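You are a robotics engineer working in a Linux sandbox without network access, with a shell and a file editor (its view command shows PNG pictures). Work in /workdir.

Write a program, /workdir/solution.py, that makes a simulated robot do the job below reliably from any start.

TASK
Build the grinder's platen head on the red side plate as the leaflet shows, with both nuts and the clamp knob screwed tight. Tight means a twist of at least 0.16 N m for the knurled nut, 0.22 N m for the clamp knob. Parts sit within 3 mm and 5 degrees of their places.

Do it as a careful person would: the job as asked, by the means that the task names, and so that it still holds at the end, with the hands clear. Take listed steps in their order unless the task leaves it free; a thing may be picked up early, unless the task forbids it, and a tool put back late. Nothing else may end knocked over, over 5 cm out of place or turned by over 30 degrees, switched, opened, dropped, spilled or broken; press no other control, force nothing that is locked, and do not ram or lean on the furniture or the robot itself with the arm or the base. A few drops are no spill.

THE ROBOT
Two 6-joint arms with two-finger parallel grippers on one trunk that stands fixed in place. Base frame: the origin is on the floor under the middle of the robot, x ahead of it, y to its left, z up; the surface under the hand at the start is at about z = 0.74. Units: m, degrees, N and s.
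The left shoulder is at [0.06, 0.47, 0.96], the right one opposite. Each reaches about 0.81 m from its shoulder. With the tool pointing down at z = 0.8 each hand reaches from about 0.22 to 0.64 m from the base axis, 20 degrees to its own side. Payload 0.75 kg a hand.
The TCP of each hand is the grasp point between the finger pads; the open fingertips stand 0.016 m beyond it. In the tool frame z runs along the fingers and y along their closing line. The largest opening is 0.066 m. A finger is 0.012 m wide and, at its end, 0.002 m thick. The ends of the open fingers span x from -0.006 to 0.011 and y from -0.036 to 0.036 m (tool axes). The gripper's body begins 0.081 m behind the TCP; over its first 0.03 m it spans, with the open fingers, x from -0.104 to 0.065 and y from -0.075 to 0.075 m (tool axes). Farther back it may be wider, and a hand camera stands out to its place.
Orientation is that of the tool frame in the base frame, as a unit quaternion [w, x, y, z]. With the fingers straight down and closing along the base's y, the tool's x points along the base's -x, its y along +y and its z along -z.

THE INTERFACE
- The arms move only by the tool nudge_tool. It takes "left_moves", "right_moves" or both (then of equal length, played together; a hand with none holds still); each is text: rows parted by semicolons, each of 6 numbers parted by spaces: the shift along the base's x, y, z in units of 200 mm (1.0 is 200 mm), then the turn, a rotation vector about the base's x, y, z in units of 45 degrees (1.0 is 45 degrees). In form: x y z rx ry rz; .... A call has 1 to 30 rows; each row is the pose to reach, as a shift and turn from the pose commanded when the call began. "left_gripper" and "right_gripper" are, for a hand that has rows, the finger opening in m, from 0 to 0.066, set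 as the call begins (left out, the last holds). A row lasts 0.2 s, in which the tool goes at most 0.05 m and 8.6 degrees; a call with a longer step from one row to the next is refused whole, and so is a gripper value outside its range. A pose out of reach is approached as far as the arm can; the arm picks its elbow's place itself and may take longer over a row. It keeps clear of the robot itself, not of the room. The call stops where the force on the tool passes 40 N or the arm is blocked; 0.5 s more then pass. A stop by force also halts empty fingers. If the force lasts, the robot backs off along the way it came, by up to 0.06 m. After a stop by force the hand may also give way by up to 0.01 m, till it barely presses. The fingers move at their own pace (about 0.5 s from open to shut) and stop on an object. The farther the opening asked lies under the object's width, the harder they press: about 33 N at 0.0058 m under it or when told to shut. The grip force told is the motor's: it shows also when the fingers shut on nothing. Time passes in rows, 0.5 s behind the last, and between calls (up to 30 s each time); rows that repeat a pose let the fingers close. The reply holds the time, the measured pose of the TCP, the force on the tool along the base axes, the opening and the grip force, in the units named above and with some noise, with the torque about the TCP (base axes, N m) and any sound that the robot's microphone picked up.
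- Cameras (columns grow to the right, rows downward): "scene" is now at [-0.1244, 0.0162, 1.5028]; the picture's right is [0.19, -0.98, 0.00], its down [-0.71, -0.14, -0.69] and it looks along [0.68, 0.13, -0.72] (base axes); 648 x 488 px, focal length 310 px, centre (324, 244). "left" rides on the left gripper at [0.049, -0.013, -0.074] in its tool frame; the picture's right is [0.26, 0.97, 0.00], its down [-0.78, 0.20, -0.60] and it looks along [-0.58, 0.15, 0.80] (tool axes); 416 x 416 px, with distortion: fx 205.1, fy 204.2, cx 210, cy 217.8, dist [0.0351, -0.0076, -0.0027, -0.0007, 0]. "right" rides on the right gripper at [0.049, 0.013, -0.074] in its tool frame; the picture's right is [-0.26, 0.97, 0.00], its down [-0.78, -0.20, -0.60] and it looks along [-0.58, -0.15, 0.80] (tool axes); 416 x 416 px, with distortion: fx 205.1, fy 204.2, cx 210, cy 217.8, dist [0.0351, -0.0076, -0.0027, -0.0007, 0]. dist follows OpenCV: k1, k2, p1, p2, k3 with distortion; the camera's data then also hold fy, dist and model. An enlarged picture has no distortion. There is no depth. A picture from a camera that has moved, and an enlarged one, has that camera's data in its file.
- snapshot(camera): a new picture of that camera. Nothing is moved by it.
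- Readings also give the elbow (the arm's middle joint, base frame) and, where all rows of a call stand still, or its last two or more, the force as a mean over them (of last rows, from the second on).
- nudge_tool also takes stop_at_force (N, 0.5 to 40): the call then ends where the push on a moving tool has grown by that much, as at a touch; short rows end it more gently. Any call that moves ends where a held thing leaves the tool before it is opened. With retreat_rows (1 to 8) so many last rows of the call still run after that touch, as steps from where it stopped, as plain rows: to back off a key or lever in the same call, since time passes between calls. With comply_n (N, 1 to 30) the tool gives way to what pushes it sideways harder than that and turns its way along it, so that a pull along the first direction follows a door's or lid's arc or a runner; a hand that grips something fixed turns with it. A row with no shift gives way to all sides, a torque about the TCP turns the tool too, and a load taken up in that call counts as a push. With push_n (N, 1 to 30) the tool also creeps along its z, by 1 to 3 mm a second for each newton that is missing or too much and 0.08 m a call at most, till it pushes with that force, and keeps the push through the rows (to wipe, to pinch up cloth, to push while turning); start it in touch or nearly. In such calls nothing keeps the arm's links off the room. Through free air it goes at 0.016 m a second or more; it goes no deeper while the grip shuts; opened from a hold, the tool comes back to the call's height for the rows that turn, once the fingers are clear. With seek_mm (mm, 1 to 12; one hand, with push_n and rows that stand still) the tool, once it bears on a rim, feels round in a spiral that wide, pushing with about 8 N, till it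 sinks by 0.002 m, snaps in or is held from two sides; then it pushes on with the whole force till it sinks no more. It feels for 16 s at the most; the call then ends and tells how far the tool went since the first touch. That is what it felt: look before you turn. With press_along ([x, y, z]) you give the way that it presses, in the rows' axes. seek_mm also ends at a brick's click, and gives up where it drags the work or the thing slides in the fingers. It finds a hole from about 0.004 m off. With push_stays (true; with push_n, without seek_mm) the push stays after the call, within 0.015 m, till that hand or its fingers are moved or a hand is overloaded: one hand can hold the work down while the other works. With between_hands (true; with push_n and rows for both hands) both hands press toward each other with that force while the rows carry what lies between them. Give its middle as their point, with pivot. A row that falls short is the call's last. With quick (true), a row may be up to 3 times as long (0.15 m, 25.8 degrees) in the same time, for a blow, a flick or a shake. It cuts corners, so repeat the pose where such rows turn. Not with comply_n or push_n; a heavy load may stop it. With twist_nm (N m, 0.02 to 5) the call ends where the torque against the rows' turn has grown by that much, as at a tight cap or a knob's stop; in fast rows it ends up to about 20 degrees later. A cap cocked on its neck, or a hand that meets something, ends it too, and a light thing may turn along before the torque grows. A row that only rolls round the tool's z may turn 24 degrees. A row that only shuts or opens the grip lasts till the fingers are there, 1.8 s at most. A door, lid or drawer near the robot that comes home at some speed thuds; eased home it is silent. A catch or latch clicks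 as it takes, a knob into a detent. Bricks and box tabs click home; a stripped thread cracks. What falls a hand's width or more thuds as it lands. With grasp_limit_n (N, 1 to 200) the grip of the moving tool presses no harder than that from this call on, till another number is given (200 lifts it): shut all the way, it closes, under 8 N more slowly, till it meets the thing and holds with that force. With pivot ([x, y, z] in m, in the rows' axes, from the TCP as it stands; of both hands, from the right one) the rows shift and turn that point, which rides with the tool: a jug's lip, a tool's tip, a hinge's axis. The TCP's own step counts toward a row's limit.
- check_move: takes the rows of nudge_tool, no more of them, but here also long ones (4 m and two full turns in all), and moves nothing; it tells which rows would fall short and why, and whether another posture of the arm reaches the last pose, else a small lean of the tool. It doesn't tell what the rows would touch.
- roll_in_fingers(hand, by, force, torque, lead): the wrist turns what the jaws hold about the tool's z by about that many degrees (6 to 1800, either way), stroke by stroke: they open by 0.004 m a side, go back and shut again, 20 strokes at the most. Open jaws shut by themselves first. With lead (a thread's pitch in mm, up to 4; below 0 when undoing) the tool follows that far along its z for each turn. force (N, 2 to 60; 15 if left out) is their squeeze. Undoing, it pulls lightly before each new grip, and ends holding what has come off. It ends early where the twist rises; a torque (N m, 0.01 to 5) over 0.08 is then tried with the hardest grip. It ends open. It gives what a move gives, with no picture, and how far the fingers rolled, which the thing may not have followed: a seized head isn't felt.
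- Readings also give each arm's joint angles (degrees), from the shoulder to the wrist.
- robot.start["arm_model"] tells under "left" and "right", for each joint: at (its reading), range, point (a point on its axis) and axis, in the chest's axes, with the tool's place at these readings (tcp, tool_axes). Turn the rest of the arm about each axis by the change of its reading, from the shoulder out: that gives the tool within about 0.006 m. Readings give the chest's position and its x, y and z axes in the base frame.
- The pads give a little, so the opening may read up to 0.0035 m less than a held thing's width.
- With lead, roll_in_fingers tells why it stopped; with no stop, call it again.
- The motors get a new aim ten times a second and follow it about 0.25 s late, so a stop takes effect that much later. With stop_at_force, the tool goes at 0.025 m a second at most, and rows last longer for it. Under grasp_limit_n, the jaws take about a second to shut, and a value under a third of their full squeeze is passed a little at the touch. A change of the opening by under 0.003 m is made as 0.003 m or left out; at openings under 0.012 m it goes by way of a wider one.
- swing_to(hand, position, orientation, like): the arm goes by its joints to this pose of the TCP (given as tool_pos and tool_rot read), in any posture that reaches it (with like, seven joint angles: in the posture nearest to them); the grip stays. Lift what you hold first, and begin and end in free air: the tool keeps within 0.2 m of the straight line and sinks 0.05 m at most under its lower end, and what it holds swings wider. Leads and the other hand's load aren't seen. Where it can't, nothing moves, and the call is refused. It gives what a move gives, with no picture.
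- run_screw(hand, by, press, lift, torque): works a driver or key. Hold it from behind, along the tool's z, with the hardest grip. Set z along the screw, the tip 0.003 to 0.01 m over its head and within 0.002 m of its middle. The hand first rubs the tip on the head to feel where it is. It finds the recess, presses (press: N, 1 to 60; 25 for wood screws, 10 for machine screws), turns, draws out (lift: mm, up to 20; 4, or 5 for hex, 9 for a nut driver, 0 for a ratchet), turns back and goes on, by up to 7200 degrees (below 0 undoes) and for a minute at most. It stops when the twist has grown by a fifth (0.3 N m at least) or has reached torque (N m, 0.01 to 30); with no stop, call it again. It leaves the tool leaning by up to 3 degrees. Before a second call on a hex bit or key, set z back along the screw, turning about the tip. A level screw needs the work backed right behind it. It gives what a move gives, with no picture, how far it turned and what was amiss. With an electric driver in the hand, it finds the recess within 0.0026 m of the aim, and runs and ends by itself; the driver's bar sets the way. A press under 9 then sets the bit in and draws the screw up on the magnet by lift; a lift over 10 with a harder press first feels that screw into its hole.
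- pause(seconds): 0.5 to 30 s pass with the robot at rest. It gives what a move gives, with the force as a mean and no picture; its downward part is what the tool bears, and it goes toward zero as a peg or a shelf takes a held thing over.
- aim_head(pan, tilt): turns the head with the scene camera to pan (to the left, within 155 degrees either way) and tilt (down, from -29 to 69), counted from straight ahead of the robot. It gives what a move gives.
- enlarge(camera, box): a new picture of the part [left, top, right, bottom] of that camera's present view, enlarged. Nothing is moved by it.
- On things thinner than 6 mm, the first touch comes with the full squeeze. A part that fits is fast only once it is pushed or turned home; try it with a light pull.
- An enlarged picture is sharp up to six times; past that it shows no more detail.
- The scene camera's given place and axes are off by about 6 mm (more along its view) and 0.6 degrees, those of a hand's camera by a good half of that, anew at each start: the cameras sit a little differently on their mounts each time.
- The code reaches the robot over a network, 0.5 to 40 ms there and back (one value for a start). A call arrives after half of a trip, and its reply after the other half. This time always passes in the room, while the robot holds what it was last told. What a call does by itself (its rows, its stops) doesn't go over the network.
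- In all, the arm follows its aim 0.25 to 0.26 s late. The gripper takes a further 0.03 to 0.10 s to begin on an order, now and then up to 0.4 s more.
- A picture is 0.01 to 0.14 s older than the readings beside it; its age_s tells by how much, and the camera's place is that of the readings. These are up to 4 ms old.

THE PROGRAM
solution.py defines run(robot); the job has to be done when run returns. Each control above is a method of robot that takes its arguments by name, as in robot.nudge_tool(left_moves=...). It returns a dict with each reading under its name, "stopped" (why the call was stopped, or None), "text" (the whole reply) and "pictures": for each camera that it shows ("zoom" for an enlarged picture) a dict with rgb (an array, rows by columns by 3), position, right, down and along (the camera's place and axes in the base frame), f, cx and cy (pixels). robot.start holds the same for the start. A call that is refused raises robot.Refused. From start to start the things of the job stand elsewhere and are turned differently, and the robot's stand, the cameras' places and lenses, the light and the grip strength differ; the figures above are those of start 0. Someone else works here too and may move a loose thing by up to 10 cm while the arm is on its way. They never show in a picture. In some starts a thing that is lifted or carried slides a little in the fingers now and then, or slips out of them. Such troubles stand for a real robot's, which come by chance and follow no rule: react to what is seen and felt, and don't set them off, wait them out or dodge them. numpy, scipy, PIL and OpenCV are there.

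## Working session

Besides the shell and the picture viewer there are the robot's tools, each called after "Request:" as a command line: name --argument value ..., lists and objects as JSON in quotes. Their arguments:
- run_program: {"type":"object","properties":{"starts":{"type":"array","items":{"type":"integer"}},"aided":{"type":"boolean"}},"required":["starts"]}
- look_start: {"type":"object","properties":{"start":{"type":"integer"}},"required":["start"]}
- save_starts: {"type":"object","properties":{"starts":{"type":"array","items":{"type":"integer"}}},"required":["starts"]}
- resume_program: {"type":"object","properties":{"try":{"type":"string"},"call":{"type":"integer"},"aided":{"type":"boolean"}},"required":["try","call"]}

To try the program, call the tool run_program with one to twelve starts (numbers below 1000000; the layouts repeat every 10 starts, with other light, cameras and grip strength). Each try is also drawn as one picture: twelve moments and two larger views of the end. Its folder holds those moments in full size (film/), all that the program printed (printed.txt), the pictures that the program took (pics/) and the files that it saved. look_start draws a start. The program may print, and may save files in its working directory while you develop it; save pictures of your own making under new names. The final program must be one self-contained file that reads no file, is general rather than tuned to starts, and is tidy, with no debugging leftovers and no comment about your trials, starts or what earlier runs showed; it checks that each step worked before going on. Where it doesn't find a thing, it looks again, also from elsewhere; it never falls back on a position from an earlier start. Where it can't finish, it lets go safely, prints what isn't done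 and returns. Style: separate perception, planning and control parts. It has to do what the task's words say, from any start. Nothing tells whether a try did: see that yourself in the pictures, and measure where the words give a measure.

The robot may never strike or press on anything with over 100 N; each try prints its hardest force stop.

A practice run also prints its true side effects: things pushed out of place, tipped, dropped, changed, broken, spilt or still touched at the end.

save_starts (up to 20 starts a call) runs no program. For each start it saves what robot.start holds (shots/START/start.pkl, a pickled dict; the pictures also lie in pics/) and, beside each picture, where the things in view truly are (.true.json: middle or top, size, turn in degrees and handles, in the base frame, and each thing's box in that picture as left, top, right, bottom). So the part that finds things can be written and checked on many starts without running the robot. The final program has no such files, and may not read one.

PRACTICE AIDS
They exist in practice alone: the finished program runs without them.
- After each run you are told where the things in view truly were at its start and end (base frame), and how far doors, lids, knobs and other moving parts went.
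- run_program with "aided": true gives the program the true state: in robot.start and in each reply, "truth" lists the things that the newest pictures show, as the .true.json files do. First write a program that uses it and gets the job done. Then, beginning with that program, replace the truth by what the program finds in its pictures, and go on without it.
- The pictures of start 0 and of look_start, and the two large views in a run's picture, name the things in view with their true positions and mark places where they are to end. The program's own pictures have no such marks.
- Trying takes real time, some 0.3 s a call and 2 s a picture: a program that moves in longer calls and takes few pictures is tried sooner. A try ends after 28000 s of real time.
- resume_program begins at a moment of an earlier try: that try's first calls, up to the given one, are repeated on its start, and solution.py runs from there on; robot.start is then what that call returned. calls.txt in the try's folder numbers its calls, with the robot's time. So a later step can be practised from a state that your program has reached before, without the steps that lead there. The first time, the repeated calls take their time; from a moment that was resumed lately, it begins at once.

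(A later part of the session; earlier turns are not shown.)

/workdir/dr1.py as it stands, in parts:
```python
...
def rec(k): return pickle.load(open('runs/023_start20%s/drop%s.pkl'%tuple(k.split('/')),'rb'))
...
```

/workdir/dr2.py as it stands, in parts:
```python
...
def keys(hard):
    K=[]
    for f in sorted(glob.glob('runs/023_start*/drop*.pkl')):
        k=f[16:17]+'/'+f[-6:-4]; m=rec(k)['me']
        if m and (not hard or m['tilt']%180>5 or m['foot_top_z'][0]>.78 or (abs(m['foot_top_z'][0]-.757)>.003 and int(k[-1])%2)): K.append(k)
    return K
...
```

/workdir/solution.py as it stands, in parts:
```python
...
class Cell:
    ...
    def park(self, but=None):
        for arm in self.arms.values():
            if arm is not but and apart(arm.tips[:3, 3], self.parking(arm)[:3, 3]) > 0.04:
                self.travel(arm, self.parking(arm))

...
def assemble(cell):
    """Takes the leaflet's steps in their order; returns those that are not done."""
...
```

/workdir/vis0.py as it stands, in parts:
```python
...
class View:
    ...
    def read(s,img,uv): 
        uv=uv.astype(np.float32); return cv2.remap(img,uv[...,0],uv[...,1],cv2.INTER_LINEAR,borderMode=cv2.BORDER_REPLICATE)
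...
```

```bash
cd /workdir && cat src/70_cell.py src/90_dbg.py
```

```text
# ======================================================================================
# Getting about and looking
# ======================================================================================

class Cell:
    """The robot at its bench."""

    def __init__(self, robot):
        self.robot = robot
        self.arms = {side: Arm(robot, side) for side in AXLES}
        self.scene = Camera(robot, "scene")
        self.scene_eye = None
        self.bench = None

    @staticmethod
    def parking(arm):
        return hand_pose((0.26, 0.55 * np.sign(arm.kinematics.shoulder[1]), 1.01), 0, 0)

    def park(self, but=None):
        for arm in self.arms.values():
            if arm is not but and apart(arm.tips[:3, 3], self.parking(arm)[:3, 3]) > 0.04:
                self.travel(arm, self.parking(arm))

    def travel(self, arm, goal, opening=None):
        points = hand_points(max(arm.opening, opening or 0))
        if arm.load:
            points = np.vstack([points, apply(arm.held, arm.load.kind.skin)])
        arm.local = np.eye(4)
        if not arm.sure:
            arm.swing(within_reach(arm.calibration, raised(arm.tips, 20 * MM)))
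        arm.follow(route(arm.calibration, self.bench.obstacles(arm.load), points, arm.tips, goal), opening=opening)

    def prepare(self):
        for arm in self.arms.values():
            arm.swing(self.parking(arm))
        self.find_plate()
        self.survey()
        for arm in self.arms.values():
            self.calibrate(arm)

    def find_plate(self):
        for pan, tilt in ((0, 46), (25, 42), (-25, 42), (0, 58)):
            self.robot.aim_head(pan=pan, tilt=tilt)
            wide = self.scene.photo(None)
            for place in spot_plate(wide):
                view = self.scene.photo(wide.eye, place + block((-90, 90), (-150, 150), (0, 90)))
                fit = fit_plate(view, place)
                show(view, [(PLATE, fit.pose)], "plate %.2f" % fit.quality)  #DBG
                if fit.quality > 0.7:
                    origin = view.on_level(view.pixels(fit.pose[:3, 3]), PLATE_TOP)
                    self.bench = Bench(frame(origin) @ turn(2, heading(fit.pose)))
                    self.scene_eye = self.bench.plate @ inverse(fit.pose) @ view.eye
                    say("plate", origin * 1000, heading(fit.pose) / DEG, fit.quality)  #DBG
                    return
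        raise Trouble("the red plate was not found")

    def scene_view(self, middle, half):
        view = self.scene.photo(self.scene_eye, np.r_[middle, TABLE] + grid(*zip(-np.array(half), half), (0, 0.05)))
        view.eye, view.screens = self.scene_eye, self.bench.screens()
        return view

    def scene_tiles(self):
        """Overlapping views of the whole bench, each with the place in its middle."""
        self.park()
        return [(self.scene_view(middle, (0.15, 0.18)), middle) for middle in grid((0.41, 0.64), span(0.44, 0.22))]

    def survey(self):
        """Finds the parts, their boards and the bare table with the scene camera."""
        bench = self.bench
        found = find_parts([view for view, _ in self.scene_tiles()])
        say("found", [(s.kind.name, round(float(s.score), 2), (s.pose[:2, 3] * 1000).round().astype(int).tolist()) for s in found])  #DBG
        bench.things = [Thing(sighting.kind, sighting.pose) for sighting in found]
        bench.add_boards()
        for kind, count in STOCK.items():
            behind_plate = bench.plate @ frame((0.14, 0, TABLE - PLATE_TOP))
            bench.things += [Thing(kind, behind_plate, "lost") for _ in range(count - len(bench.having("loose", kind)))]
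        places = grid(np.arange(0.28, 0.46, 0.01), span(0.36, 0.01), (TABLE,))
        bench.free_spots = np.c_[places[:, :2], bare_table(self.scene_view((0.37, 0), (0.19, 0.46)), places)]

    def calibrate_fingertips(self, arm):
        arm.grip(0.045)
        view = arm.photo(apply(arm.tips, block((-15, 15), (-35, 35), (-15, 5))))
        view.eye, view.screens = inverse(arm.calibration.tips_in_camera), []
        fit = fit_fingertips(view, arm.opening)
        show(view, [(fingertip_shape(arm.opening), fit.pose)], "tips %.2f" % fit.quality)  #DBG
        say("tips", arm.side, fit.pose[:3, 3] * 1000, fit.quality)  #DBG
        if fit.quality > 0.75:
            arm.calibration.mount = frame(-fit.pose[:3, 3]) @ arm.calibration.mount
        arm.grip(WIDEST)
        return fit.quality > 0.75

    def calibrate(self, arm):
        """Looks at the plate from several postures to learn the arm's errors."""
        self.park(but=arm)
        target = apply(self.bench.plate, 0.7 * AXLES[arm.side])
        azimuth = bearing_to(arm.calibration, target)
        fingertips, fixes = False, 0
        for aside, tilt, back, height in ((0, 5, 0.13, 0.18), (50, 0, 0.12, 0.15), (-50, 0, 0.12, 0.15),
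                                          (0, 25, 0.11, 0.135), (0, -8, 0.2, 0.135), (0, 0, 0.22, 0.07),
                                          (30, 15, 0.15, 0.18), (-30, 15, 0.15, 0.14)):
            toward = azimuth + 0.4 * aside * DEG
            place = target - back * np.array([np.cos(toward), np.sin(toward), 0]) + height * UP
            pose = hand_pose(place, azimuth + aside * DEG, tilt * DEG)
            self.travel(arm, within_reach(arm.calibration, pose))
            fingertips = fingertips or self.calibrate_fingertips(arm)
            fixes += self.fix(arm, (45, 20, 15, 12, 8)[min(fixes, 4)] * MM)
            if fixes >= 6 and fingertips:
                return
        if fixes < 4 or not fingertips:
            raise Trouble("the %s hand's camera could not be calibrated" % arm.side)

    def fix(self, arm, slack=4 * MM, close=None):
        """Corrects the arm's idea of where it is from a look at the plate."""
        plate = self.bench.plate
        if arm.load:
            arm.load.pose = arm.tips @ arm.held
        screens = [planes for thing in self.bench.having("loose") for planes in thing.solids]
        views = [arm.photo(None, screens)] + ([arm.photo(close, screens)] if close is not None else [])
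        fixture = self.bench.fixture()
        for reach in (slack, 2.5 * slack):
            fit = fit_fixture(views, fixture, plate, reach)
            if fit.quality > 0.6 and fit.count > 60:
                break
        else:
            show(views[0], [(fixture, fit.pose)], "nofix %.2f" % fit.quality)  #DBG
            say("no fix", fit.quality, fit.count)  #DBG
            return False
        show(views[0], [(fixture, fit.pose)], "fix %.2f" % fit.quality)  #DBG
        before = arm.tips  #DBG
        seen = inverse(views[0].eye) @ fit.pose
        arm.calibration.learn(arm.joints, seen, plate, fit.information)
        arm.local = plate @ inverse(seen) @ inverse(arm.calibration.camera(arm.joints))
        say(" fix", fit.quality, fit.count, difference(arm.tips, before)[:3] * 1000, difference(arm.tips, before)[3:] / DEG)  #DBG
        return True

    def look_at(self, arm, thing, slack, spread):
        """The sighting of a part, near where it is thought to be, in a close view from a hand."""
        region = (thing.skin[:, None] + block(*[(-4 - slack / MM, 4 + slack / MM)] * 3)).reshape(-1, 3)
        view = arm.photo(region, self.bench.screens(thing))
        seen = fit_part(view, thing.kind, thing.pose, nearby(thing.kind, slack), spread)
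        show(view, [(thing.kind.shape, seen.pose)], "part %.2f" % seen.score)  #DBG
        say(" look", thing.kind.name, float(seen.score), "tint", float(tint(view, thing.kind, seen.pose)), difference(seen.pose, thing.pose)[:3] * 1000, difference(seen.pose, thing.pose)[3:] / DEG)  #DBG
        return seen


def proud(kind, pose, seat):
    """How far a part's rim stands above where it should, if the part is on the seat's pin."""
    if apart(pose[:3, 3], seat.pose[:3, 3]) > 5 * MM:
        return None
    return pose[2, 3] - seat.pose[2, 3] + min(kind.radius, 16 * MM) * np.sin(lean(pose))


class Search:
    """Finds a lost part: on its pin, else with the scene camera, else with the hands' cameras."""

    def __init__(self, cell, seat):
        self.cell, self.bench, self.seat = cell, cell.bench, seat
        self.eyes = []      # where the close looks so far were taken from

    def go_and_see(self, target, distance, earlier):
        """Points a hand at the target and returns its arm, or None if no hand gets a sight of it."""
        obstacles = self.bench.obstacles()
        _, pose, arm = min(((*vantage(arm.calibration, obstacles, target, distance, earlier), arm)
                            for arm in self.cell.arms.values()), key=first)
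        if pose is None:
            return None
        self.cell.park(but=arm)
        self.cell.travel(arm, pose, WIDEST)
        earlier.append(arm.eye[:3, 3])
        return arm

    def view_of(self, target, distance, half, earlier):
        arm = self.go_and_see(target, distance, earlier)
        return arm and arm.photo(target + grid((-half, half), (-half, half), (0,)), self.bench.screens())

    def on_pin(self, thing):
        kind, seat = thing.kind, self.seat
        thing.pose = raised(seat.pose, seat.entry)
        for _ in range(2):
            arm = self.go_and_see(apply(seat.pose, kind.middle), seat.entry + 40 * MM, self.eyes)
            if arm:
                self.cell.fix(arm)
                hull = apply(seat.pose, kind.skin)
                view = arm.photo(np.vstack([hull - 8 * MM, hull + 8 * MM + seat.entry * UP]), self.bench.screens())
                seen = fit_on_pin(view, kind, seat.pose, seat.entry)
                show(view, [(kind.shape, seen.pose)], "part pin %.2f" % seen.score)  #DBG
                say(" on pin", float(seen.score), difference(seen.pose, seat.pose)[:3] * 1000, lean(seen.pose) / DEG)  #DBG
                above = proud(kind, seen.pose, seat)
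                if seen.score > 0.6 and above is not None:
                    done = above < SEATED and not seat.thread
                    thing.pose = raised(seat.pose, 0 if done else seen.pose[2, 3] - seat.pose[2, 3])
                    thing.state = "fitted" if done else "loose"
                    return True
                if seen.score < 0.3:
                    break
        return False

    def confirm(self, thing, hint):
        """Takes a close look at where the part seems to be, and another from elsewhere."""
        kind, thing.pose = thing.kind, hint
        size = np.linalg.norm(kind.skin - kind.middle, axis=1).max()
        view = self.view_of(thing.middle, 55 * MM + size / 2, size + 22 * MM, self.eyes)
        sightings = sight_strays(view, kind, self.bench, thing.middle, 30 * MM, 2)[:6] if view else []
        show_strays(view, sightings, "close")  #DBG
        if not sightings or sightings[0].score < 0.4:
            return False
        thing.pose = sightings[0].pose
        view = self.view_of(thing.middle, 55 * MM + size / 2, size + 16 * MM, self.eyes) or view
        sightings += sight_strays(view, kind, self.bench, thing.middle, 12 * MM, 1)[:4]
        best = agreed(sightings, (sightings[0].view, view))
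        show_strays(view, [best], "second")  #DBG
        thing.pose = best.pose
        true_pose(None, thing)  #DBG
        if best.score > 0.55:
            thing.state = "loose"
        return best.score > 0.55

    def hints(self, kind, last):
        """Poses where a part may be, from ever wider looks."""
        tiles = self.cell.scene_tiles()
        sightings = [sighting for view, middle in tiles
                     for sighting in sight_strays(view, kind, self.bench, middle, 0.2, 2)]
        if kind is PLATEN:
            sightings += [sighting for view, _ in tiles for sighting in sight_parts(view, kind, 2)]
        places = grid(np.arange(0.31, 0.72, 0.135), span(0.54, 0.18), (PEG_SEAT,))
        places = [np.r_[last[:2], PEG_SEAT], *sorted(places, key=lambda place: apart(place, last))]
        for place in [None] + places:
            if place is not None:
                view = self.view_of(place, 0.14, 0.11, [])
                sightings = sight_strays(view, kind, self.bench, place, 0.14, 3) if view else []
                show_strays(view, sightings, "wide")  #DBG
            yield from distinct(sightings, last)[:2]

    def find(self, thing):
        guess = thing.pose
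        near_pin = apart(thing.place, self.seat.pose[:3, 3]) < 40 * MM
        if near_pin and self.on_pin(thing):
            return
        thing.pose = guess
        for hint in islice(self.hints(thing.kind, guess[:3, 3]), 8):
            say(" hint", float(hint.score), hint.pose[:3, 3] * 1000, lean(hint.pose) / DEG)  #DBG
            if self.confirm(thing, hint.pose):
                return
            thing.pose = guess
        if not self.on_pin(thing):
            thing.pose = guess
            raise Missing("the %s is not found" % thing.kind.name)
LOG = []
T0 = time.time()
def note(what, **kw):
    if 'reply' in kw: kw['reply'] = {k: v for k, v in kw['reply'].items() if k not in ('pictures', 'arm_model')}
    LOG.append(dict(kw, what=what, call=CALLS[0]))
CALLS = [0]
TRUTH = {}
def say(*a):
    with np.printoptions(suppress=True, precision=1, linewidth=200, floatmode='fixed'):
        s = ' '.join([str(CALLS[0])] + [('%.2f' % x if isinstance(x, float) else str(x)) for x in a])
    open('log.txt', 'a').write(s + '\n')
def show(v, items, txt=''):
    im = v.rgb[..., ::-1].copy()
    for shape, pose in items:
        e = visible_edges(v, shape, pose)
        if len(e.points) == 0: continue
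        px = v.pixels(apply(pose, e.points)); o, w = edge_offsets(v, px, e, 2)
        for u, g in zip(px, (abs(o) < 1.2) & (w > .2)):
            cv2.circle(im, tuple(int(a) for a in np.round(u * 8)), 5, (0, 255, 0) if g else (255, 0, 255), -1, cv2.LINE_AA, 3)
    note('view', tag=txt, eye=v.eye, focal=v.focal, centre=v.centre, screens=v.screens if 'part' in txt else None, poses=[p for _, p in items])
    cv2.putText(im, '%d %s' % (CALLS[0], txt), (2, 14), 0, 0.5, (0, 255, 255), 1)
    cv2.imwrite('v%04d_%s.jpg' % (CALLS[0], txt.split(' ')[0]), im, [1, 88])
def show_strays(v, S, tag):
    if v is None: return say(' ', tag, 'no view')
    show(v, [(s.kind.shape, s.pose) for s in S[:1]], '%s %.2f' % (tag, S[0].score if S else 0))
    say(' ', tag, [(round(float(s.score), 2), (apply(s.pose, s.kind.middle) * 1000).round().astype(int).tolist(), int(lean(s.pose) / DEG)) for s in S[:3]])
BUDGET = [2600]
class Overrun(BaseException): pass
class Spy:
    def __init__(s, r): s._r = r; s.start = r.start; s.Refused = r.Refused
    def __getattr__(s, n):
        f = getattr(s._r, n)
        def g(**kw):
            if CALLS[0] > BUDGET[0]: save(); raise Overrun()
            r = f(**kw); CALLS[0] += 1
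            if 'truth' in r: TRUTH['now'] = r['truth']; note('truth', truth=r['truth'])
            if r.get('stopped'): say('STOPPED', r['stopped'])
            t = r.get('text', '')
            for l in t.splitlines():
                if any(k in l.lower() for k in ('sound', 'hear', 'thud', 'click', 'crack', 'short', 'reach')): say('TEXT', l[:200])
            return r
        return g
def save(): pickle.dump(LOG, open('log.pkl', 'wb'))
JOB = []
NAMES = {'short spacer': SPACER, 'sealed bearing': BEARING, 'distance sleeve': SLEEVE, 'rubber tyred wheel': BLACK_WHEEL, 'blue idler wheel': BLUE_WHEEL, 'thrust washer': WASHER, 'knurled nut': NUT, 'clamp knob': KNOB, 'flat platen': PLATEN}
def true_pose(arm, thing):
    if 'now' not in TRUTH: return
    pose = arm.tips @ arm.held if arm else thing.pose
    c = apply(pose, np.array([-0.0108 * (thing.kind is PLATEN), 0, thing.kind.height / 2]))
    P = JOB[0].bench.plate[:3, 3]; c = c + [0.49 - P[0], 0.1 * (P[1] > 0.05) - P[1], 0]
    T = [t for t in TRUTH['now'] if NAMES.get(t['name']) is thing.kind]
    if T:
        t = min(T, key=lambda t: np.linalg.norm(t['centre'] - c))
        say('   truth', (t['centre'] - c) * 1000, 'tilt', t['tilt'], 'mine', lean(pose) / DEG, 'at', t['centre'])
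KINDS = {k.name: k for k in STOCK}
def pack(job):
    b = job.bench
    cam = lambda c: dict(gains=c.gains, lens={k: getattr(c.lens, k) for k in ('focal', 'centre', 'size')})
    st = dict(call=CALLS[0], bench={k: v for k, v in vars(b).items() if k != 'things'}, scene=cam(job.scene),
              job={k: v for k, v in vars(job).items() if k not in ('robot', 'arms', 'scene', 'bench')},
              things=[(t.kind.name, {k: v for k, v in vars(t).items() if k != 'kind'}) for t in b.things], arms={})
    for s, a in job.arms.items():
        c = a.calibration
        st['arms'][s] = dict(cal=dict(mount=c.mount, errors=c.errors, sightings=list(c.sightings)), load=b.things.index(a.load) if a.load else None,
                             cam=cam(a.camera), own={k: getattr(a, k) for k in ('local', 'leads', 'burden', 'held', 'aim', 'sure')})
    return st
def checkpoint(job, tag):
    JOB[:] = [job]
    pickle.dump(pack(job), open('ck%04d_%s.pkl' % (CALLS[0], tag), 'wb'))
def unpack_bench(st):
    return Bench(things=[Thing(KINDS[n], **d) for n, d in st['things']], **st['bench'])
def restore(robot, blob):
    import base64, zlib
    global white_balance
    st = pickle.loads(zlib.decompress(base64.b64decode(blob)))
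    CALLS[0] = st['call']
    pic = dict(rgb=np.zeros((8, 8, 3), np.uint8), right=[1, 0, 0], down=[0, 1, 0], along=[0, 0, 1], position=[0, 0, 0], f=1, cx=1, cy=1)
    robot.start = dict(robot.start, pictures={k: pic for k in ('left', 'right', 'scene')})
    white_balance = lambda v: 1
    job = Cell(robot)
    job.bench = unpack_bench(st); vars(job).update(st['job'])
    def cam(c, d): c.gains = d['gains']; vars(c.lens).update(d['lens'])
    cam(job.scene, st['scene'])
    for s, a in job.arms.items():
        d = st['arms'][s]
        vars(a.calibration).update(d['cal']); cam(a.camera, d['cam']); vars(a).update(d['own'])
        a.load = None if d['load'] is None else job.bench.things[d['load']]
    JOB[:] = [job]
    return job
```

```bash
cd /workdir && cat src/80_job.py; cat build.py rs.py x5.py dv.py ed.py
```

```text
# ======================================================================================
# Handling a part
# ======================================================================================

# Where the part is aimed beside its pin's axis, try by try.
OFFSETS = MM * np.array([[0, 0, 0], [0, 0, 0], [1.3, 0, 0], [-0.65, 1.1, 0], [-0.65, -1.1, 0]])


class Handling:
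    """One hand takes one part to one seat."""

    def __init__(self, cell, thing, carry, seat):
        self.cell, self.thing, self.carry, self.seat = cell, thing, carry, seat
        self.arm, self.kind = cell.arms[carry.side], thing.kind
        self.origin = None      # the hand's pose as it took the part
        self.aloft = False      # whether the part would fall if the hand let go
        self.torques = []       # the twists read while screwing

    def run(self):
        self.cell.park(but=self.arm)
        height = self.thing.place[2] - self.seat.pose[2, 3]
        if self.seat.thread and proud(self.kind, self.thing.pose, self.seat) is not None:
            self.screw(self.take_up(np.clip(height, 0, self.seat.thread.travel)))
        else:
            self.pick()
            if self.seat.thread:
                self.screw(self.enter())
            else:
                self.lower(self.enter() if self.seat.entry else self.hover(), -1.5 * MM)
                self.release()
        self.withdraw()

    def hand_at(self, height, offset=(0, 0, 0)):
        """The hand's pose that holds the part so high above its goal."""
        return frame(offset) @ raised(self.carry.goal, height) @ inverse(self.arm.held)

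    def check_grip(self):
        if not -5 * MM < self.arm.opening - grip_width(self.kind) < 3 * MM:
            raise Trouble("the %s is not held properly" % self.kind.name)

    def look_in_hand(self):
        """Measures how the part lies in the fingers."""
        arm, thing = self.arm, self.thing
        thing.pose = arm.tips @ arm.held
        self.check_grip()
        for slack, spread in ((3 * MM, freedom(2 * MM, 2 * MM, 1.5 * DEG, 2 * DEG)),
                              (8 * MM, freedom(5 * MM, 5 * MM, 6 * DEG, 6 * DEG))):
            seen = self.cell.look_at(arm, thing, slack, spread)
            if seen.score > 0.55:
                thing.pose, arm.held = seen.pose, inverse(arm.tips) @ seen.pose
                true_pose(arm, thing)  #DBG
                return
        raise Trouble("the %s is not seen in the fingers" % self.kind.name)

    def look_at_seat(self, height):
        """How far the part's rim stands above its seat, which is expected to be by height."""
        self.thing.pose = raised(self.carry.goal, height)
        for doubt in (self.kind.mass > 0, True):
            if doubt:
                self.cell.fix(self.arm)
            seen = self.cell.look_at(self.arm, self.thing, 3 * MM, freedom(2 * MM, 4 * MM, 2 * DEG, 0))
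            true_pose(None, self.thing)  #DBG
            above = proud(self.kind, seen.pose, self.seat) if seen.score > 0.55 else None
            if above is not None and abs(above - height) < 2 * MM:
                break
        if above is None:
            raise Trouble("the %s is not seen at its seat" % self.kind.name)
        return above

    def pick(self):
        arm, thing, carry, kind = self.arm, self.thing, self.carry, self.kind
        thing.pose = carry.source
        self.origin = thing.pose @ carry.approach
        rise = thing.skin[:, 2].max() - self.origin[2, 3]
        self.cell.travel(arm, raised(self.origin, rise + 2 * HOVER), carry.opening)
        for slack, height in ((12 * MM, 8 * MM), (3 * MM, 4 * MM)):
            seen = self.cell.look_at(arm, thing, slack, freedom(5 * MM, 3 * MM, 3 * DEG * thing.leaning, 6 * DEG))
            if seen.score < 0.55:
                raise Trouble("the %s is not where it was" % kind.name)
            thing.pose, self.origin = seen.pose, seen.pose @ carry.approach
            arm.settle(raised(self.origin, rise + height), 1.2 * MM, 3 * MM)
        arm.line(self.origin)
        there = arm.settle(self.origin, 1.3 * MM, max(1.0 * MM, kind.height / 20))
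        say(" at grasp", difference(arm.tips, self.origin)[:3] * 1000)  #DBG
        if not there:
            raise Trouble("the fingers did not get round the %s" % kind.name)
        arm.grip(0.0)
        say(" gripped", arm.opening * 1000, arm.reply[arm.side + "_gripper_force"], difference(arm.tips, self.origin)[:3] * 1000)  #DBG
        arm.load, arm.held = thing, inverse(arm.tips) @ self.origin @ inverse(carry.grasp)
        self.check_grip()
        arm.burden, self.aloft = kind.mass, True
        arm.line(raised(arm.tips, 25 * MM), 5 * MM, free=False)
        self.look_in_hand()

    def release(self):
        arm = self.arm
        if arm.burden:
            arm.burden = 0.0
            arm.line(arm.tips, free=False)
        self.thing.pose = arm.tips @ arm.held
        arm.grip(self.carry.opening)
        arm.load, self.aloft = None, False

    def lower(self, start, end, offset=(0, 0, 0)):
        """Lowers the part to a height over its goal, unless it binds; returns where it got to."""
        for height in np.linspace(start, end, int(np.ceil((start - end) / (13 * MM))) + 1)[1:]:
            target = self.hand_at(height, offset)
            self.arm.line(target, 3 * MM, free=False)
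            miss = difference(self.arm.tips, target)
            say("  lower", height * 1000, miss[:3] * 1000, self.arm.opening * 1000)  #DBG
            if miss[2] > 6 * MM or np.linalg.norm(miss[:2]) > 4 * MM:
                break
        return height + miss[2]

    def hover(self):
        """Brings the part over a spot on the table; returns its height then."""
        self.cell.travel(self.arm, self.hand_at(HOVER))
        self.look_in_hand()
        self.arm.settle(self.hand_at(6 * MM), 3 * MM, 3 * MM)
        return 6 * MM

    def enter(self):
        """Brings the part over its pin and starts it onto that; returns its height then."""
        arm, seat = self.arm, self.seat
        self.cell.travel(arm, self.hand_at(seat.entry + HOVER))
        for offset in OFFSETS:
            self.cell.fix(arm, close=apply(seat.pose, block((-35, 35), (-35, 35), (-10, seat.entry / MM))))
            self.look_in_hand()
            above = seat.entry + 4 * MM
            arm.settle(self.hand_at(above, offset))
            say(" at entry", difference(arm.tips, self.hand_at(above, offset))[:3] * 1000)  #DBG
            true_pose(arm, arm.load)  #DBG
            if seat.thread:
                self.lower(above, seat.thread.travel - 3.5 * MM, offset)
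                height = self.catch(seat.thread.travel, offset)
            else:
                height = self.lower(above, seat.entry - 9 * MM, offset)
            if height < (seat.thread.travel if seat.thread else seat.entry - 4 * MM):
                self.aloft = False
                return height
            arm.line(self.hand_at(seat.entry + HOVER), 5 * MM)
        raise Trouble("the %s does not go on" % self.kind.name)

    def withdraw(self):
        """Lifts the open hand off a part that it has put down, and checks the part's seat."""
        arm, thing = self.arm, self.thing
        thing.pose = self.carry.goal
        top = max(thing.skin[:, 2].max(), thing.place[2] + self.seat.entry)
        arm.line(raised(arm.tips, top + HOVER - arm.tips[2, 3]), 10 * MM)
        if self.seat.entry:
            if self.look_at_seat(0.0) > SEATED:
                raise Trouble("the %s is not seated" % self.kind.name)
            thing.state = "fitted"

    def break_off(self):
        """After trouble: takes a held part back to where it came from, lets go and lifts the hand."""
        arm, thing = self.arm, self.thing
        if arm.load:
            arm.grip(0.0)
            if arm.opening < 2 * MM:
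                arm.burden = 0.0
            elif self.aloft and self.origin is not None:
                if apart(arm.tips[:3, 3], self.origin[:3, 3]) > 10 * MM:
                    self.cell.travel(arm, raised(self.origin, 25 * MM))
                arm.settle(raised(self.origin, 16 * MM))
                arm.line(raised(self.origin, 1 * MM), 4 * MM, free=False)
            self.release()
        if self.origin is not None:
            self.cell.bench.misses.append(self.origin)
        if thing.state == "loose":
            level = PLATE_TOP if self.cell.bench.over_plate(thing.middle) else PEG_SEAT
            thing.pose, thing.state = frame((*thing.place[:2], level)) @ turn(2, heading(thing.pose)), "lost"
        if arm.tips[2, 3] < 0.92:
            arm.follow([within_reach(arm.calibration, pose)
                        for pose in between(arm.tips, raised(arm.tips, 0.92 - arm.tips[2, 3]), 12 * MM, DEG)])

    # ---- screwing -----------------------------------------------------------------------

    def regrip(self, height):
        arm = self.arm
        arm.settle(raised(self.carry.goal, height) @ self.carry.grasp, 1.5 * MM, 2.5 * MM)
        arm.grip(0.0)
        arm.load, arm.held = self.thing, inverse(self.carry.grasp)
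        self.check_grip()

    def stroke(self, pose, angle, piece, limit):
        """Turns the held part clockwise from a pose, piece by piece, until the twist passes the limit.

        Returns the angle that was turned and the greatest twist beyond that of free running.
        """
        arm, pieces, twisting = self.arm, int(np.ceil(angle / piece)), 0.0
        for angles in np.linspace(0, angle, pieces * int(piece / (6 * DEG)) + 1)[1:].reshape(pieces, -1):
            arm.follow([pose @ turn(2, -turned) @ inverse(arm.held) for turned in angles], free=False)
            self.torques.append(arm.reply[arm.side + "_ft_torque"][2])
            twisting = max(twisting, self.torques[-1] - min(np.median(self.torques), 0.12))
            if twisting > limit:
                break
        return angles[-1], twisting

    def wind_back(self, height, angle):
        """Lets go and turns the hand back by the angle of the last stroke."""
        self.release()
        self.thing.pose = raised(self.carry.goal, height)
        self.arm.follow([self.thing.pose @ turn(2, back) @ self.carry.grasp
                         for back in np.linspace(-angle, 0, int(angle / (7 * DEG)) + 2)])

    def catch(self, height, offset=(0, 0, 0)):
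        """Gives the part a stroke and a light pull. Lets go only if the thread holds it down.

        Returns the part's height on its thread, or infinity if it came up.
        """
        arm, thread = self.arm, self.seat.thread
        pose = frame(offset) @ raised(self.carry.goal, height - 4 * MM)
        angle, _ = self.stroke(pose, self.carry.stroke, 37 * DEG, thread.torque)
        pressed = arm.tips
        arm.line(raised(pressed, 10 * MM), 3 * MM, free=False)
        say("  pull", angle / DEG, difference(arm.tips, pressed)[:3] * 1000, np.round(self.torques[-3:], 2).tolist())  #DBG
        if arm.tips[2, 3] - pressed[2, 3] > 5.5 * MM:
            self.aloft = True
            return np.inf
        arm.line(pressed, 3 * MM, free=False)
        height = max(height - thread.pitch * angle / (2 * np.pi), 0.0)
        self.wind_back(height, angle)
        return height

    def take_up(self, height):
        """Goes on with a part that is on its pin already; returns its height on the thread."""
        grasp = raised(self.carry.goal, height) @ self.carry.grasp
        self.cell.travel(self.arm, raised(grasp, self.kind.height - HOLDS[self.kind] + 2 * HOVER), self.carry.opening)
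        self.cell.fix(self.arm)
        self.regrip(height)
        height = self.catch(height)
        return height if np.isfinite(height) else self.enter()

    def screw(self, height):
        """Runs the part down its thread from a height, stroke by stroke, until it is tight."""
        thread = self.seat.thread
        turned, free, stiff, firm = 0.0, 0.0, 0, 0
        for count in range(90):
            self.regrip(height)
            pose = raised(self.carry.goal, height - 1.5 * MM)
            if stiff:
                angle, twisting = self.stroke(pose, 26 * DEG, 13 * DEG, 1.6 * thread.torque)
            else:
                piece = (37 if height > 1.2 * thread.pitch else 19) * DEG
                angle, twisting = self.stroke(pose, self.carry.stroke, piece, 0.6 * thread.torque)
            free = 0.0 if twisting > 0.6 * thread.torque else free + angle
            stiff, firm = (stiff + (not free), firm + (twisting > thread.torque)) if free < 70 * DEG else (0, 0)
            turned += angle
            height = max(height - thread.pitch * angle / (2 * np.pi), 0.0)
            say("  stroke", count, height * 1000, angle / DEG, np.round(self.torques[-3:], 2).tolist(), stiff, firm, self.arm.opening * 1000, [(t['centre'], t['yaw'], t['tilt']) for t in TRUTH.get('now', []) if NAMES.get(t['name']) is self.kind and apart(t['centre'], self.seat.pose[:3, 3]) < 0.03])  #DBG
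            self.wind_back(height, angle)
            if firm >= 5 or stiff >= 12:
                if not firm:
                    print("The %s is at its stop, but its twist reads low." % self.kind.name)
                return
            if count % 5 == 4:
                above = self.look_at_seat(height)
                height = max(above, 0.0) if abs(above - height) > 2.5 * MM else height
            if turned * thread.pitch / (2 * np.pi) > 1.6 * thread.travel:
                break
        raise Trouble("the %s did not come tight" % self.kind.name)


# ======================================================================================
# The job
# ======================================================================================

MOST_TROUBLES = 8       # in one step


def carry_on(cell, kind, seat, search):
    """The handling that next brings a part of this kind nearer to the seat; None once one is on it."""
    bench = cell.bench
    for thing in bench.having("lost", kind):
        search.find(thing)
        if thing.state == "fitted":
            return None
    things = bench.having("loose", kind)
    things = ([thing for thing in things if proud(kind, thing.pose, seat) is not None]
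              or [thing for thing in things if thing.leaning or bench.over_plate(thing.middle)] or things)
    calibrations = {side: arm.calibration for side, arm in cell.arms.items()}
    thing, carry, goal = choose_carry(calibrations, bench, things, seat)
    say("CARRY", kind.name, carry.side, "cost", float(carry.cost), "tilt", 180 - lean(carry.grasp) / DEG, 180 - lean(carry.source @ carry.approach) / DEG, "from", carry.source[:3, 3] * 1000, lean(carry.source) / DEG, "to", carry.goal[:3, 3] * 1000, lean(carry.goal) / DEG, heading(carry.goal) / DEG, "stroke", carry.stroke / DEG)  #DBG
    return Handling(cell, thing, carry, goal)


def bring(cell, kind, seat):
    """Gets a part of this kind onto its seat, and tries anew after each trouble."""
    search, handling, troubles = Search(cell, seat), None, []
    for _ in range(4 * MOST_TROUBLES):
        try:
            if handling:
                handling.break_off()
                handling = None
            if len(troubles) >= MOST_TROUBLES or sum(isinstance(each, Missing) for each in troubles) >= 2:
                break
            handling = carry_on(cell, kind, seat, search)
            if handling:
                handling.run()
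            if not handling or handling.thing.state == "fitted":
                return
            handling = None
        except (Trouble, cell.robot.Refused) as trouble:
            troubles.append(trouble)
            say("TROUBLE", trouble)  #DBG
            checkpoint(cell, 'trouble')  #DBG
    raise Trouble(troubles[-1] if troubles else "the %s does not get there" % kind.name)


def assemble(cell):
    """Takes the leaflet's steps in their order; returns those that are not done."""
    steps = assembly_steps(cell.bench.plate)
    for done, (kind, _, seat) in enumerate(steps):
        if done < len(cell.bench.having("fitted")): continue  #DBG
        checkpoint(cell, kind.name.replace(' ', ''))  #DBG
        try:
            bring(cell, kind, seat)
        except Trouble as trouble:
            print("Stopped: %s." % trouble)
            return steps[done:]
    checkpoint(cell, 'end')  #DBG
    return []


def run(robot):
    robot = Spy(robot)  #DBG
    cell = Cell(robot)
    try:
        cell.prepare()
    except (Trouble, robot.Refused) as trouble:
        print("Not done: nothing is assembled, as %s." % trouble)
        return
    left = assemble(cell)
    for kind, where, _ in left:
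        print("Not done: the %s %s." % (kind.name, where))
    if not left:
        print("The platen head is built.")
    with suppress(Trouble, robot.Refused):
        cell.park()
    save()  #DBG
import glob,sys,re
def build(extra=None,final=False,out='solution.py'):
    txt='\n\n'.join(open(f).read().rstrip('\n')+'\n' for f in sorted(glob.glob('/workdir/src/[0-9]*.py')) if not(final and 'dbg' in f))
    if final: txt=''.join(l for l in txt.splitlines(True) if '#DBG' not in l)
    if extra: txt+='\n\n'+open(extra).read()
    open('/workdir/'+out,'w').write(txt); compile(txt,out,'exec')
if __name__=='__main__':
    a=sys.argv[1:]
    if a==['final']: build(final=True)
    else: build(a[0] if a else None); build(out='sol.py')
"""rs.py RUN CALL extra.py : builds solution.py that restores the checkpoint and calls main(job)"""
import sys,glob,base64,zlib,build
run,call,extra=sys.argv[1:4]
f=glob.glob('/workdir/runs/%s*/ck%04d_*.pkl'%(run,int(call)))[0]
blob=base64.b64encode(zlib.compress(open(f,'rb').read())).decode()
open('/tmp/extra.py','w').write(open(extra).read()+'''

BLOB = %r
def run(robot):
    robot = Spy(robot)
    try:
        main(restore(robot, BLOB))
    except Trouble as t:
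        print("Not done:", t)
    finally:
        save()
'''%blob)
build.build('/tmp/extra.py'); build.build(out='sol.py'); print(f)
def main(job):
    for a in job.arms.values(): a.sure = True
    job.assemble()
from sol import *
from mont import mont
import json,glob,pickle
from PIL import Image
np.set_printoptions(suppress=True,precision=2,linewidth=220)
def pic(f):
    j=json.load(open(f+'.json')); j['rgb']=np.array(Image.open(f+'.png').convert('RGB')); return j
def overlay(v,items,scale=1,txt=None):
    im=cv2.resize(v.rgb[...,::-1],None,fx=scale,fy=scale,interpolation=cv2.INTER_CUBIC)
    for shape,pose in items:
        e=visible_edges(v,shape,pose)
        if len(e.points)==0: continue
        px=v.pixels(apply(pose,e.points)); o,w=edge_offsets(v,px,e,2)
        for u,g in zip(px,(abs(o)<1.2)&(w>.2)): cv2.circle(im,tuple(int(a) for a in np.round(((u+.5)*scale-.5)*8)),6,(0,255,0) if g else (255,0,255),-1,cv2.LINE_AA,3)
    if txt is not None: cv2.putText(im,str(txt),(2,14),0,0.5,(0,255,255),1)
    return im
KN={'short spacer':SPACER,'sealed bearing':BEARING,'distance sleeve':SLEEVE,'rubber tyred wheel':BLACK_WHEEL,'blue idler wheel':BLUE_WHEEL,'thrust washer':WASHER,'knurled nut':NUT,'clamp knob':KNOB,'flat platen':PLATEN}
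def sub(f,a,b):
    f='/workdir/src/'+f if '/' not in f else f
    s=open(f).read(); assert s.count(a)==1,(f,a,s.count(a))
    open(f,'w').write(s.replace(a,b))
```

```bash
cd /workdir && cat > x5.py <<'E'
def main(job):
    for a in job.arms.values(): a.sure = True
    left = assemble(job)
    print("left", [(k.name, w) for k, w, _ in left])
    job.park()
E
cat > lint.py <<'E'
"""undefined / unused global names and attributes"""
import ast,sys,builtins,symtable,re
f=sys.argv[1] if len(sys.argv)>1 else 'solution.py'
src=open(f).read(); top=symtable.symtable(src,f,'exec')
defined={s.get_name() for s in top.get_symbols() if s.is_assigned() or s.is_imported() or s.is_namespace()}
used=set()
def walk(t):
    for s in t.get_symbols():
        if s.is_referenced() and (s.is_global() or t is top):
            used.add(s.get_name())
            if s.get_name() not in defined and not hasattr(builtins,s.get_name()): print('undefined',s.get_name(),'in',t.get_name())
        if t.get_type()=='function' and s.is_local() and not s.is_referenced() and s.get_name() not in('_','self') and not any(s.get_name() in c.get_identifiers() for c in t.get_children()): print('unused local',s.get_name(),'in',t.get_name())
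    for c in t.get_children(): walk(c)
walk(top)
print('unused globals',sorted(defined-used))
tree=ast.parse(src)
attrs={n.attr for n in ast.walk(tree) if isinstance(n,ast.Attribute) and isinstance(n.ctx,ast.Load)}
stored={n.attr for n in ast.walk(tree) if isinstance(n,ast.Attribute) and isinstance(n.ctx,ast.Store)}
meth={m.name for c in ast.walk(tree) if isinstance(c,ast.ClassDef) for m in c.body if isinstance(m,ast.FunctionDef)}
print('unused methods',sorted(m for m in meth-attrs if not m.startswith('__')),'unused attrs',sorted(stored-attrs))
print('foreign attrs',sorted(attrs-stored-meth))
print('long lines',[(i+1,len(l)) for i,l in enumerate(src.splitlines()) if len(l)>120 and '#DBG' not in l][:40])
E
python3 build.py final && python3 lint.py; python3 build.py; ls runs | tail -30; cat dr1.py dr2.py; ls runs/023_start200 | head -50; ls runs/021_start1 | grep ck
```

```text
unused local centre in lathe
unused local circle in lathe
unused local back in at
unused local centre in plate_shape
unused local arc in plate_shape
unused local inner in hand_points
unused local state in having
unused local kind in having
unused local kinds in add_boards
unused local .0 in genexpr
unused local .0 in genexpr
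unused local without in screens
unused local without in obstacles
unused local centres in weight_torques
unused local image in sample
unused local spacing in visible_edges
unused local .0 in genexpr
unused local .0 in genexpr
unused local .0 in genexpr
unused local .0 in genexpr
unused local .0 in genexpr
unused local pose in tint
unused local .0 in genexpr
unused local .0 in genexpr
unused local views in find_parts
unused local .0 in genexpr
unused local .0 in genexpr
unused local .0 in genexpr
unused local .0 in genexpr
unused local pixel in fit_stray
unused local moves in best_of
unused local .0 in genexpr
unused local .0 in genexpr
unused local views in agreed
unused local sighting in agreed
unused local .0 in genexpr
unused local .0 in genexpr
unused local points in clearances
unused local margins in clearances
unused local .0 in genexpr
unused local .0 in genexpr
unused local .0 in genexpr
unused local grasp in best_goal
unused local bearing in best_goal
unused local .0 in genexpr
unused local .0 in genexpr
unused local .0 in genexpr
unused local .0 in genexpr
unused local .0 in genexpr
unused local .0 in genexpr
unused local .0 in genexpr
unused local origin in send
unused local .0 in genexpr
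unused local start in follow
unused local behind_plate in survey
unused local .0 in genexpr
unused local pose in stroke
unused local .0 in genexpr
unused globals ['run', 'untwist', 'upright']
unused methods [] unused attrs []
foreign attrs ['BORDER_REPLICATE', 'CC_STAT_AREA', 'GaussianBlur', 'INTER_LINEAR', 'Refused', 'SCATTER', 'SPREAD', 'T', '_replace', 'abs', 'add', 'aim_head', 'all', 'angle', 'any', 'append', 'approach', 'arange', 'arccos', 'arctan2', 'argmax', 'argmin', 'argsort', 'array', 'as_matrix', 'as_quat', 'as_rotvec', 'asarray', 'astype', 'boxPoints', 'c_', 'ceil', 'cholesky', 'clip', 'coloured', 'column_stack', 'concatenate', 'connectedComponentsWithStats', 'convexHull', 'cos', 'count', 'cross', 'cues', 'cumprod', 'cumsum', 'delete', 'diag', 'ends', 'enlarge', 'entry', 'equations', 'exp', 'float32', 'from_matrix', 'from_quat', 'from_rotvec', 'full', 'get', 'goal', 'gradient', 'grasp', 'height', 'hypot', 'inf', 'information', 'insert', 'inv', 'isfinite', 'items', 'join', 'linalg', 'linspace', 'log', 'lstsq', 'mass', 'max', 'maximum', 'mean', 'median', 'meshgrid', 'min', 'minAreaRect', 'minimum', 'moveaxis', 'ndarray', 'norm', 'normals', 'nudge_tool', 'ones', 'ones_like', 'pi', 'pitch', 'plain', 'plate', 'ptp', 'quality', 'r_', 'radius', 'ravel', 'remap', 'repeat', 'reshape', 'roll', 'round', 'score', 'searchsorted', 'shape', 'sign', 'sin', 'solve', 'source', 'sqrt', 'stack', 'start', 'sum', 'svd', 'swing_to', 'tan', 'thread', 'tile', 'tolist', 'torque', 'transpose', 'uint8', 'unique', 'unravel_index', 'values', 'view', 'vstack', 'where', 'zeros']
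long lines [(1189, 121)]
011_start0
012_start0
013_start0
014_start0
014_start3
015_start3
016_start0
017_start0
018_start0
019_start0
020_start0
021_start1
021_start2
021_start3
021_start4
021_start5
021_start6
021_start7
021_start8
021_start9
023_start200
023_start201
023_start202
023_start203
023_start204
023_start205
023_start206
023_start207
023_start208
023_start209
from dv import *
import sys
def rec(k): return pickle.load(open('runs/023_start20%s/drop%s.pkl'%tuple(k.split('/')),'rb'))
def sheet(ims,cols,f):
    while len(ims)%cols: ims.append(np.zeros_like(ims[0]))
    cv2.imwrite(f,np.vstack([np.hstack(ims[i:i+cols]) for i in range(0,len(ims),cols)]),[1,85])
if __name__=='__main__':
    ims=[]
    for k in sys.argv[2:]:
        r=rec(k); v=[v for v in r['views'] if v['tag']==sys.argv[1]]
        im=cv2.resize(v[0]['rgb'][...,::-1],(270,270),interpolation=cv2.INTER_AREA) if v else np.zeros((270,270,3),np.uint8)
        cv2.putText(im,k,(2,14),0,0.5,(0,255,255),1); ims.append(im)
    sheet(ims,6,'/tmp/a.jpg')
from dr1 import *
import time,multiprocessing as mp
cv2.setNumThreads(1)
def view_of(d,screens=None):
    v=View(dict(rgb=d['rgb'],right=d['eye'][:3,0],down=d['eye'][:3,1],along=d['eye'][:3,2],position=d['eye'][:3,3],f=d['focal'],cx=d['centre'][0]+.5,cy=d['centre'][1]+.5),d['gains'])
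    v.screens=list(d['screens']); return v
def setup(r):
    st=r['state']; st['bench'].pop('pegs',None); b=unpack_bench(st)
    off=np.array([.49,.1*(b.plate[1,3]>.05),PLATE_TOP])-b.plate[:3,3]
    return b,off
def centre_of(kind,pose): return apply(pose,np.array([-0.0108*(kind is PLATEN),0,kind.height/2]))
def test(a):
    k,tag=a; r=rec(k); kind=KINDS[r['kind']]; m=r['me']; b,off=setup(r)
    D=[d for d in r['views'] if d['tag']==tag]
    if not D or not m: return None
    c=m['centre']-off; v=view_of(D[0]); t0=time.time()
    hand=v.screens[:4] if tag!='tile' else []
    v.screens=hand+[p for t in b.things if t.state!='lost' for p in t.solids]+PLATE.at(b.plate).solids
    S=sight_strays(v,kind,b,np.r_[c[:2],TABLE],{'close':.045,'tile':.25}.get(tag,.15),{'close':2}.get(tag,4))
    res=[(float(s.score),centre_of(kind,s.pose)-c,lean(s.pose)/DEG) for s in S]
    im=overlay(v,[(kind.shape,s.pose) for s in S[:1]]); im=cv2.resize(im,(300,300),interpolation=cv2.INTER_AREA)
    cv2.putText(im,'%s %.2f'%(k,res[0][0] if res else 0),(2,14),0,0.5,(0,255,255),1)
    return k,kind.name,m,res,time.time()-t0,im
def keys(hard):
    K=[]
    for f in sorted(glob.glob('runs/023_start*/drop*.pkl')):
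        k=f[16:17]+'/'+f[-6:-4]; m=rec(k)['me']
        if m and (not hard or m['tilt']%180>5 or m['foot_top_z'][0]>.78 or (abs(m['foot_top_z'][0]-.757)>.003 and int(k[-1])%2)): K.append(k)
    return K
if __name__=='__main__':
    tag=sys.argv[1]; K=sys.argv[2:] or keys(True)
    R=[x for x in mp.Pool(2).map(test,[(k,tag) for k in K],1) if x]
    bad=[];good=[];false=[]
    for k,n,m,res,dt,im in R:
        tt=min(m['tilt'],180-m['tilt']); tol=.008 if tag=='close' else .02
        ok=res and np.linalg.norm(res[0][1])<tol and (tag!='close' or abs(min(res[0][2],180-res[0][2])-tt)<8)
        false+=[(round(x[0],2),k,n[:5]) for x in res if np.linalg.norm(x[1])>.03]
        if ok: good.append((round(res[0][0],2),k,n[:5]))
        if not ok or res[0][0]<.6: bad.append(im); print(k,n,'t',m['tilt'],[('%.2f'%s,(e*1000).round().astype(int).tolist(),int(t)) for s,e,t in res[:2]])
    print(len(good),'of',len(R),'time',np.mean([x[4] for x in R]),'\nlowest',sorted(good)[:8],'\nfalse',sorted(false)[::-1][:6])
    if bad: sheet(bad[:20],5,'/tmp/a.jpg')
calls.txt
drop01.pkl
drop02.pkl
drop03.pkl
drop04.pkl
drop05.pkl
drop06.pkl
drop07.pkl
drop08.pkl
drop09.pkl
drop10.pkl
drop11.pkl
drop12.pkl
drop13.pkl
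drop14.pkl
drop15.pkl
film
film.png
log.pkl
log.txt
pics
printed.txt
solution.py
v0005_plate.jpg
v0019_tips.jpg
v0021_fix.jpg
v0023_fix.jpg
v0025_fix.jpg
v0027_fix.jpg
v0029_fix.jpg
v0031_fix.jpg
v0035_tips.jpg
v0037_fix.jpg
v0039_fix.jpg
v0041_fix.jpg
v0043_fix.jpg
v0045_fix.jpg
v0047_fix.jpg
v0049_part.jpg
v0052_part.jpg
v0054_part.jpg
v0058_part.jpg
v0073_part.jpg
v0075_part.jpg
v0081_part.jpg
v0095_part.jpg
v0100_part.jpg
v0107_part.jpg
v0121_part.jpg
v0124_part.jpg
ck0043_spacer.pkl
ck0074_spacer.pkl
ck0113_bearing.pkl
ck0145_bearing.pkl
ck0181_sleeve.pkl
ck0227_sleeve.pkl
ck0256_blackwheel.pkl
ck0305_bluewheel.pkl
ck0339_bearing.pkl
ck0362_bearing.pkl
ck0413_washer.pkl
ck0439_washer.pkl
ck0482_nut.pkl
ck0699_nut.pkl
ck0905_platen.pkl
ck0930_clampknob.pkl
ck1167_end.pkl
```

```bash
cd /workdir && ls runs/023_start20*/ck* | head; cat x6.py | head -60; python3 - <<'E'
from dr1 import *
r=rec('0/01'); st=r['state']; print(st.keys(), st['bench'].keys(), st['job'].keys(), [(n,d['state']) for n,d in st['things']])
E
```

```text
# scatter practice: let parts go on their way, record where they land
def keep(view, gains, tag):
    return dict(tag=tag, rgb=view.rgb, eye=view.eye, focal=view.focal, centre=view.centre, gains=gains, screens=view.screens)

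def scatter(job, rng):
    bench = job.bench
    cal = {s: a.calibration for s, a in job.arms.items()}
    steps = assembly_steps(bench.plate)
    order = list(rng.permutation(len(steps)))
    used = []
    for n, k in enumerate(order):
        kind, where, seat = steps[k]
        arm = None
        try:
            for t in used: t.state = 'done'
            thing, carry, goal = choose_carry(cal, bench, kind, seat)
            arm = job.arms[carry.side]
            say('CARRY', kind.name, carry.side)
            job.give_way_to(arm)
            used.append(thing)
            job.pick(arm, thing, carry)
            points = np.vstack([hand_points(arm.opening), apply(arm.held, kind.skin)])
            arm.local = np.eye(4)
            way = route(arm.calibration, bench.solids(thing), points, arm.tips, raised(carry.goal, goal.entry + HOVER) @ inverse(arm.held))
            cut = int(rng.integers(2, 7)) if rng.random() < 0.65 else int(rng.integers(7, max(len(way) - 3, 8)))
            cut = min(cut, len(way) - 3)
            arm.follow(way[:cut], free=False)
            at = arm.tips @ arm.held
            wide = min(arm.opening + 0.012, WIDEST)
            arm.burden = 0.0
            arm.follow(way[cut:cut + 2], free=False, opening=wide)
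        except (Trouble, job.robot.Refused) as e:
            say('TROUBLE', e)
            if arm is None or arm.load is None:
                job.stand_clear(); continue
            at = arm.tips @ arm.held; cut = -1
        try:
            arm.load, arm.burden = None, 0.0
            thing.state = 'lost'
            job.robot.pause(seconds=3)
            before = TRUTH.get('all')
            job.travel(arm, job.parking(arm), WIDEST)
            job.scene.photo(None)
            T = TRUTH['now']
            others = [apply(t.pose, t.kind.middle) for t in bench.things if t.kind is kind and t is not thing]
            C = [t for t in T if NAMES.get(t['name']) is kind]
            for o in others:
                if C:
                    j = int(np.argmin([np.linalg.norm(t['centre'] - o) for t in C]))
                    if np.linalg.norm(C[j]['centre'] - o) < 0.02: C.pop(j)
            rec = dict(kind=kind.name, at=at, cut=cut, truth=T, me=C[0] if C else None, state=pack(job), views=[])
            say('DROP', kind.name, 'cut', cut, 'at', at[:3, 3] * 1000, 'landed', C and (C[0]['centre'], C[0]['tilt'], C[0]['yaw']))
            c = np.array(C[0]['centre']) if C else np.r_[at[:2, 3], TABLE + 0.01]
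            tiles = sorted(((x, y) for x in (0.26, 0.49) for y in span(0.44, 0.22)), key=lambda p: np.hypot(p[0] + .15 - c[0], p[1] - c[1]))
            for x, y in tiles[:2]:
                rec['views'].append(keep(job.scene_view((x, y - 0.18), (x + 0.3, y + 0.18)), job.scene.gains, 'tile'))
            aim = c + rng.normal(size=3) * [0.006, 0.006, 0.002]
            for dist in (0.15, 0.07):
                cost, pose, a = min(((*vantage(a.calibration, bench.obstacles(), aim, dist), a) for a in job.arms.values()), key=first)
                if pose is None:
dict_keys(['call', 'bench', 'scene', 'job', 'things', 'arms']) dict_keys(['plate', 'boards', 'pegs', 'free_spots']) dict_keys(['scene_eye']) [('spacer', 'loose'), ('spacer', 'loose'), ('washer', 'loose'), ('black wheel', 'loose'), ('washer', 'loose'), ('platen', 'done'), ('clamp knob', 'loose'), ('blue wheel', 'loose'), ('bearing', 'loose'), ('bearing', 'loose'), ('bearing', 'loose'), ('bearing', 'loose'), ('sleeve', 'lost'), ('sleeve', 'loose'), ('nut', 'loose'), ('nut', 'loose')]ls: cannot access 'runs/023_start20*/ck*': No such file or directory
```

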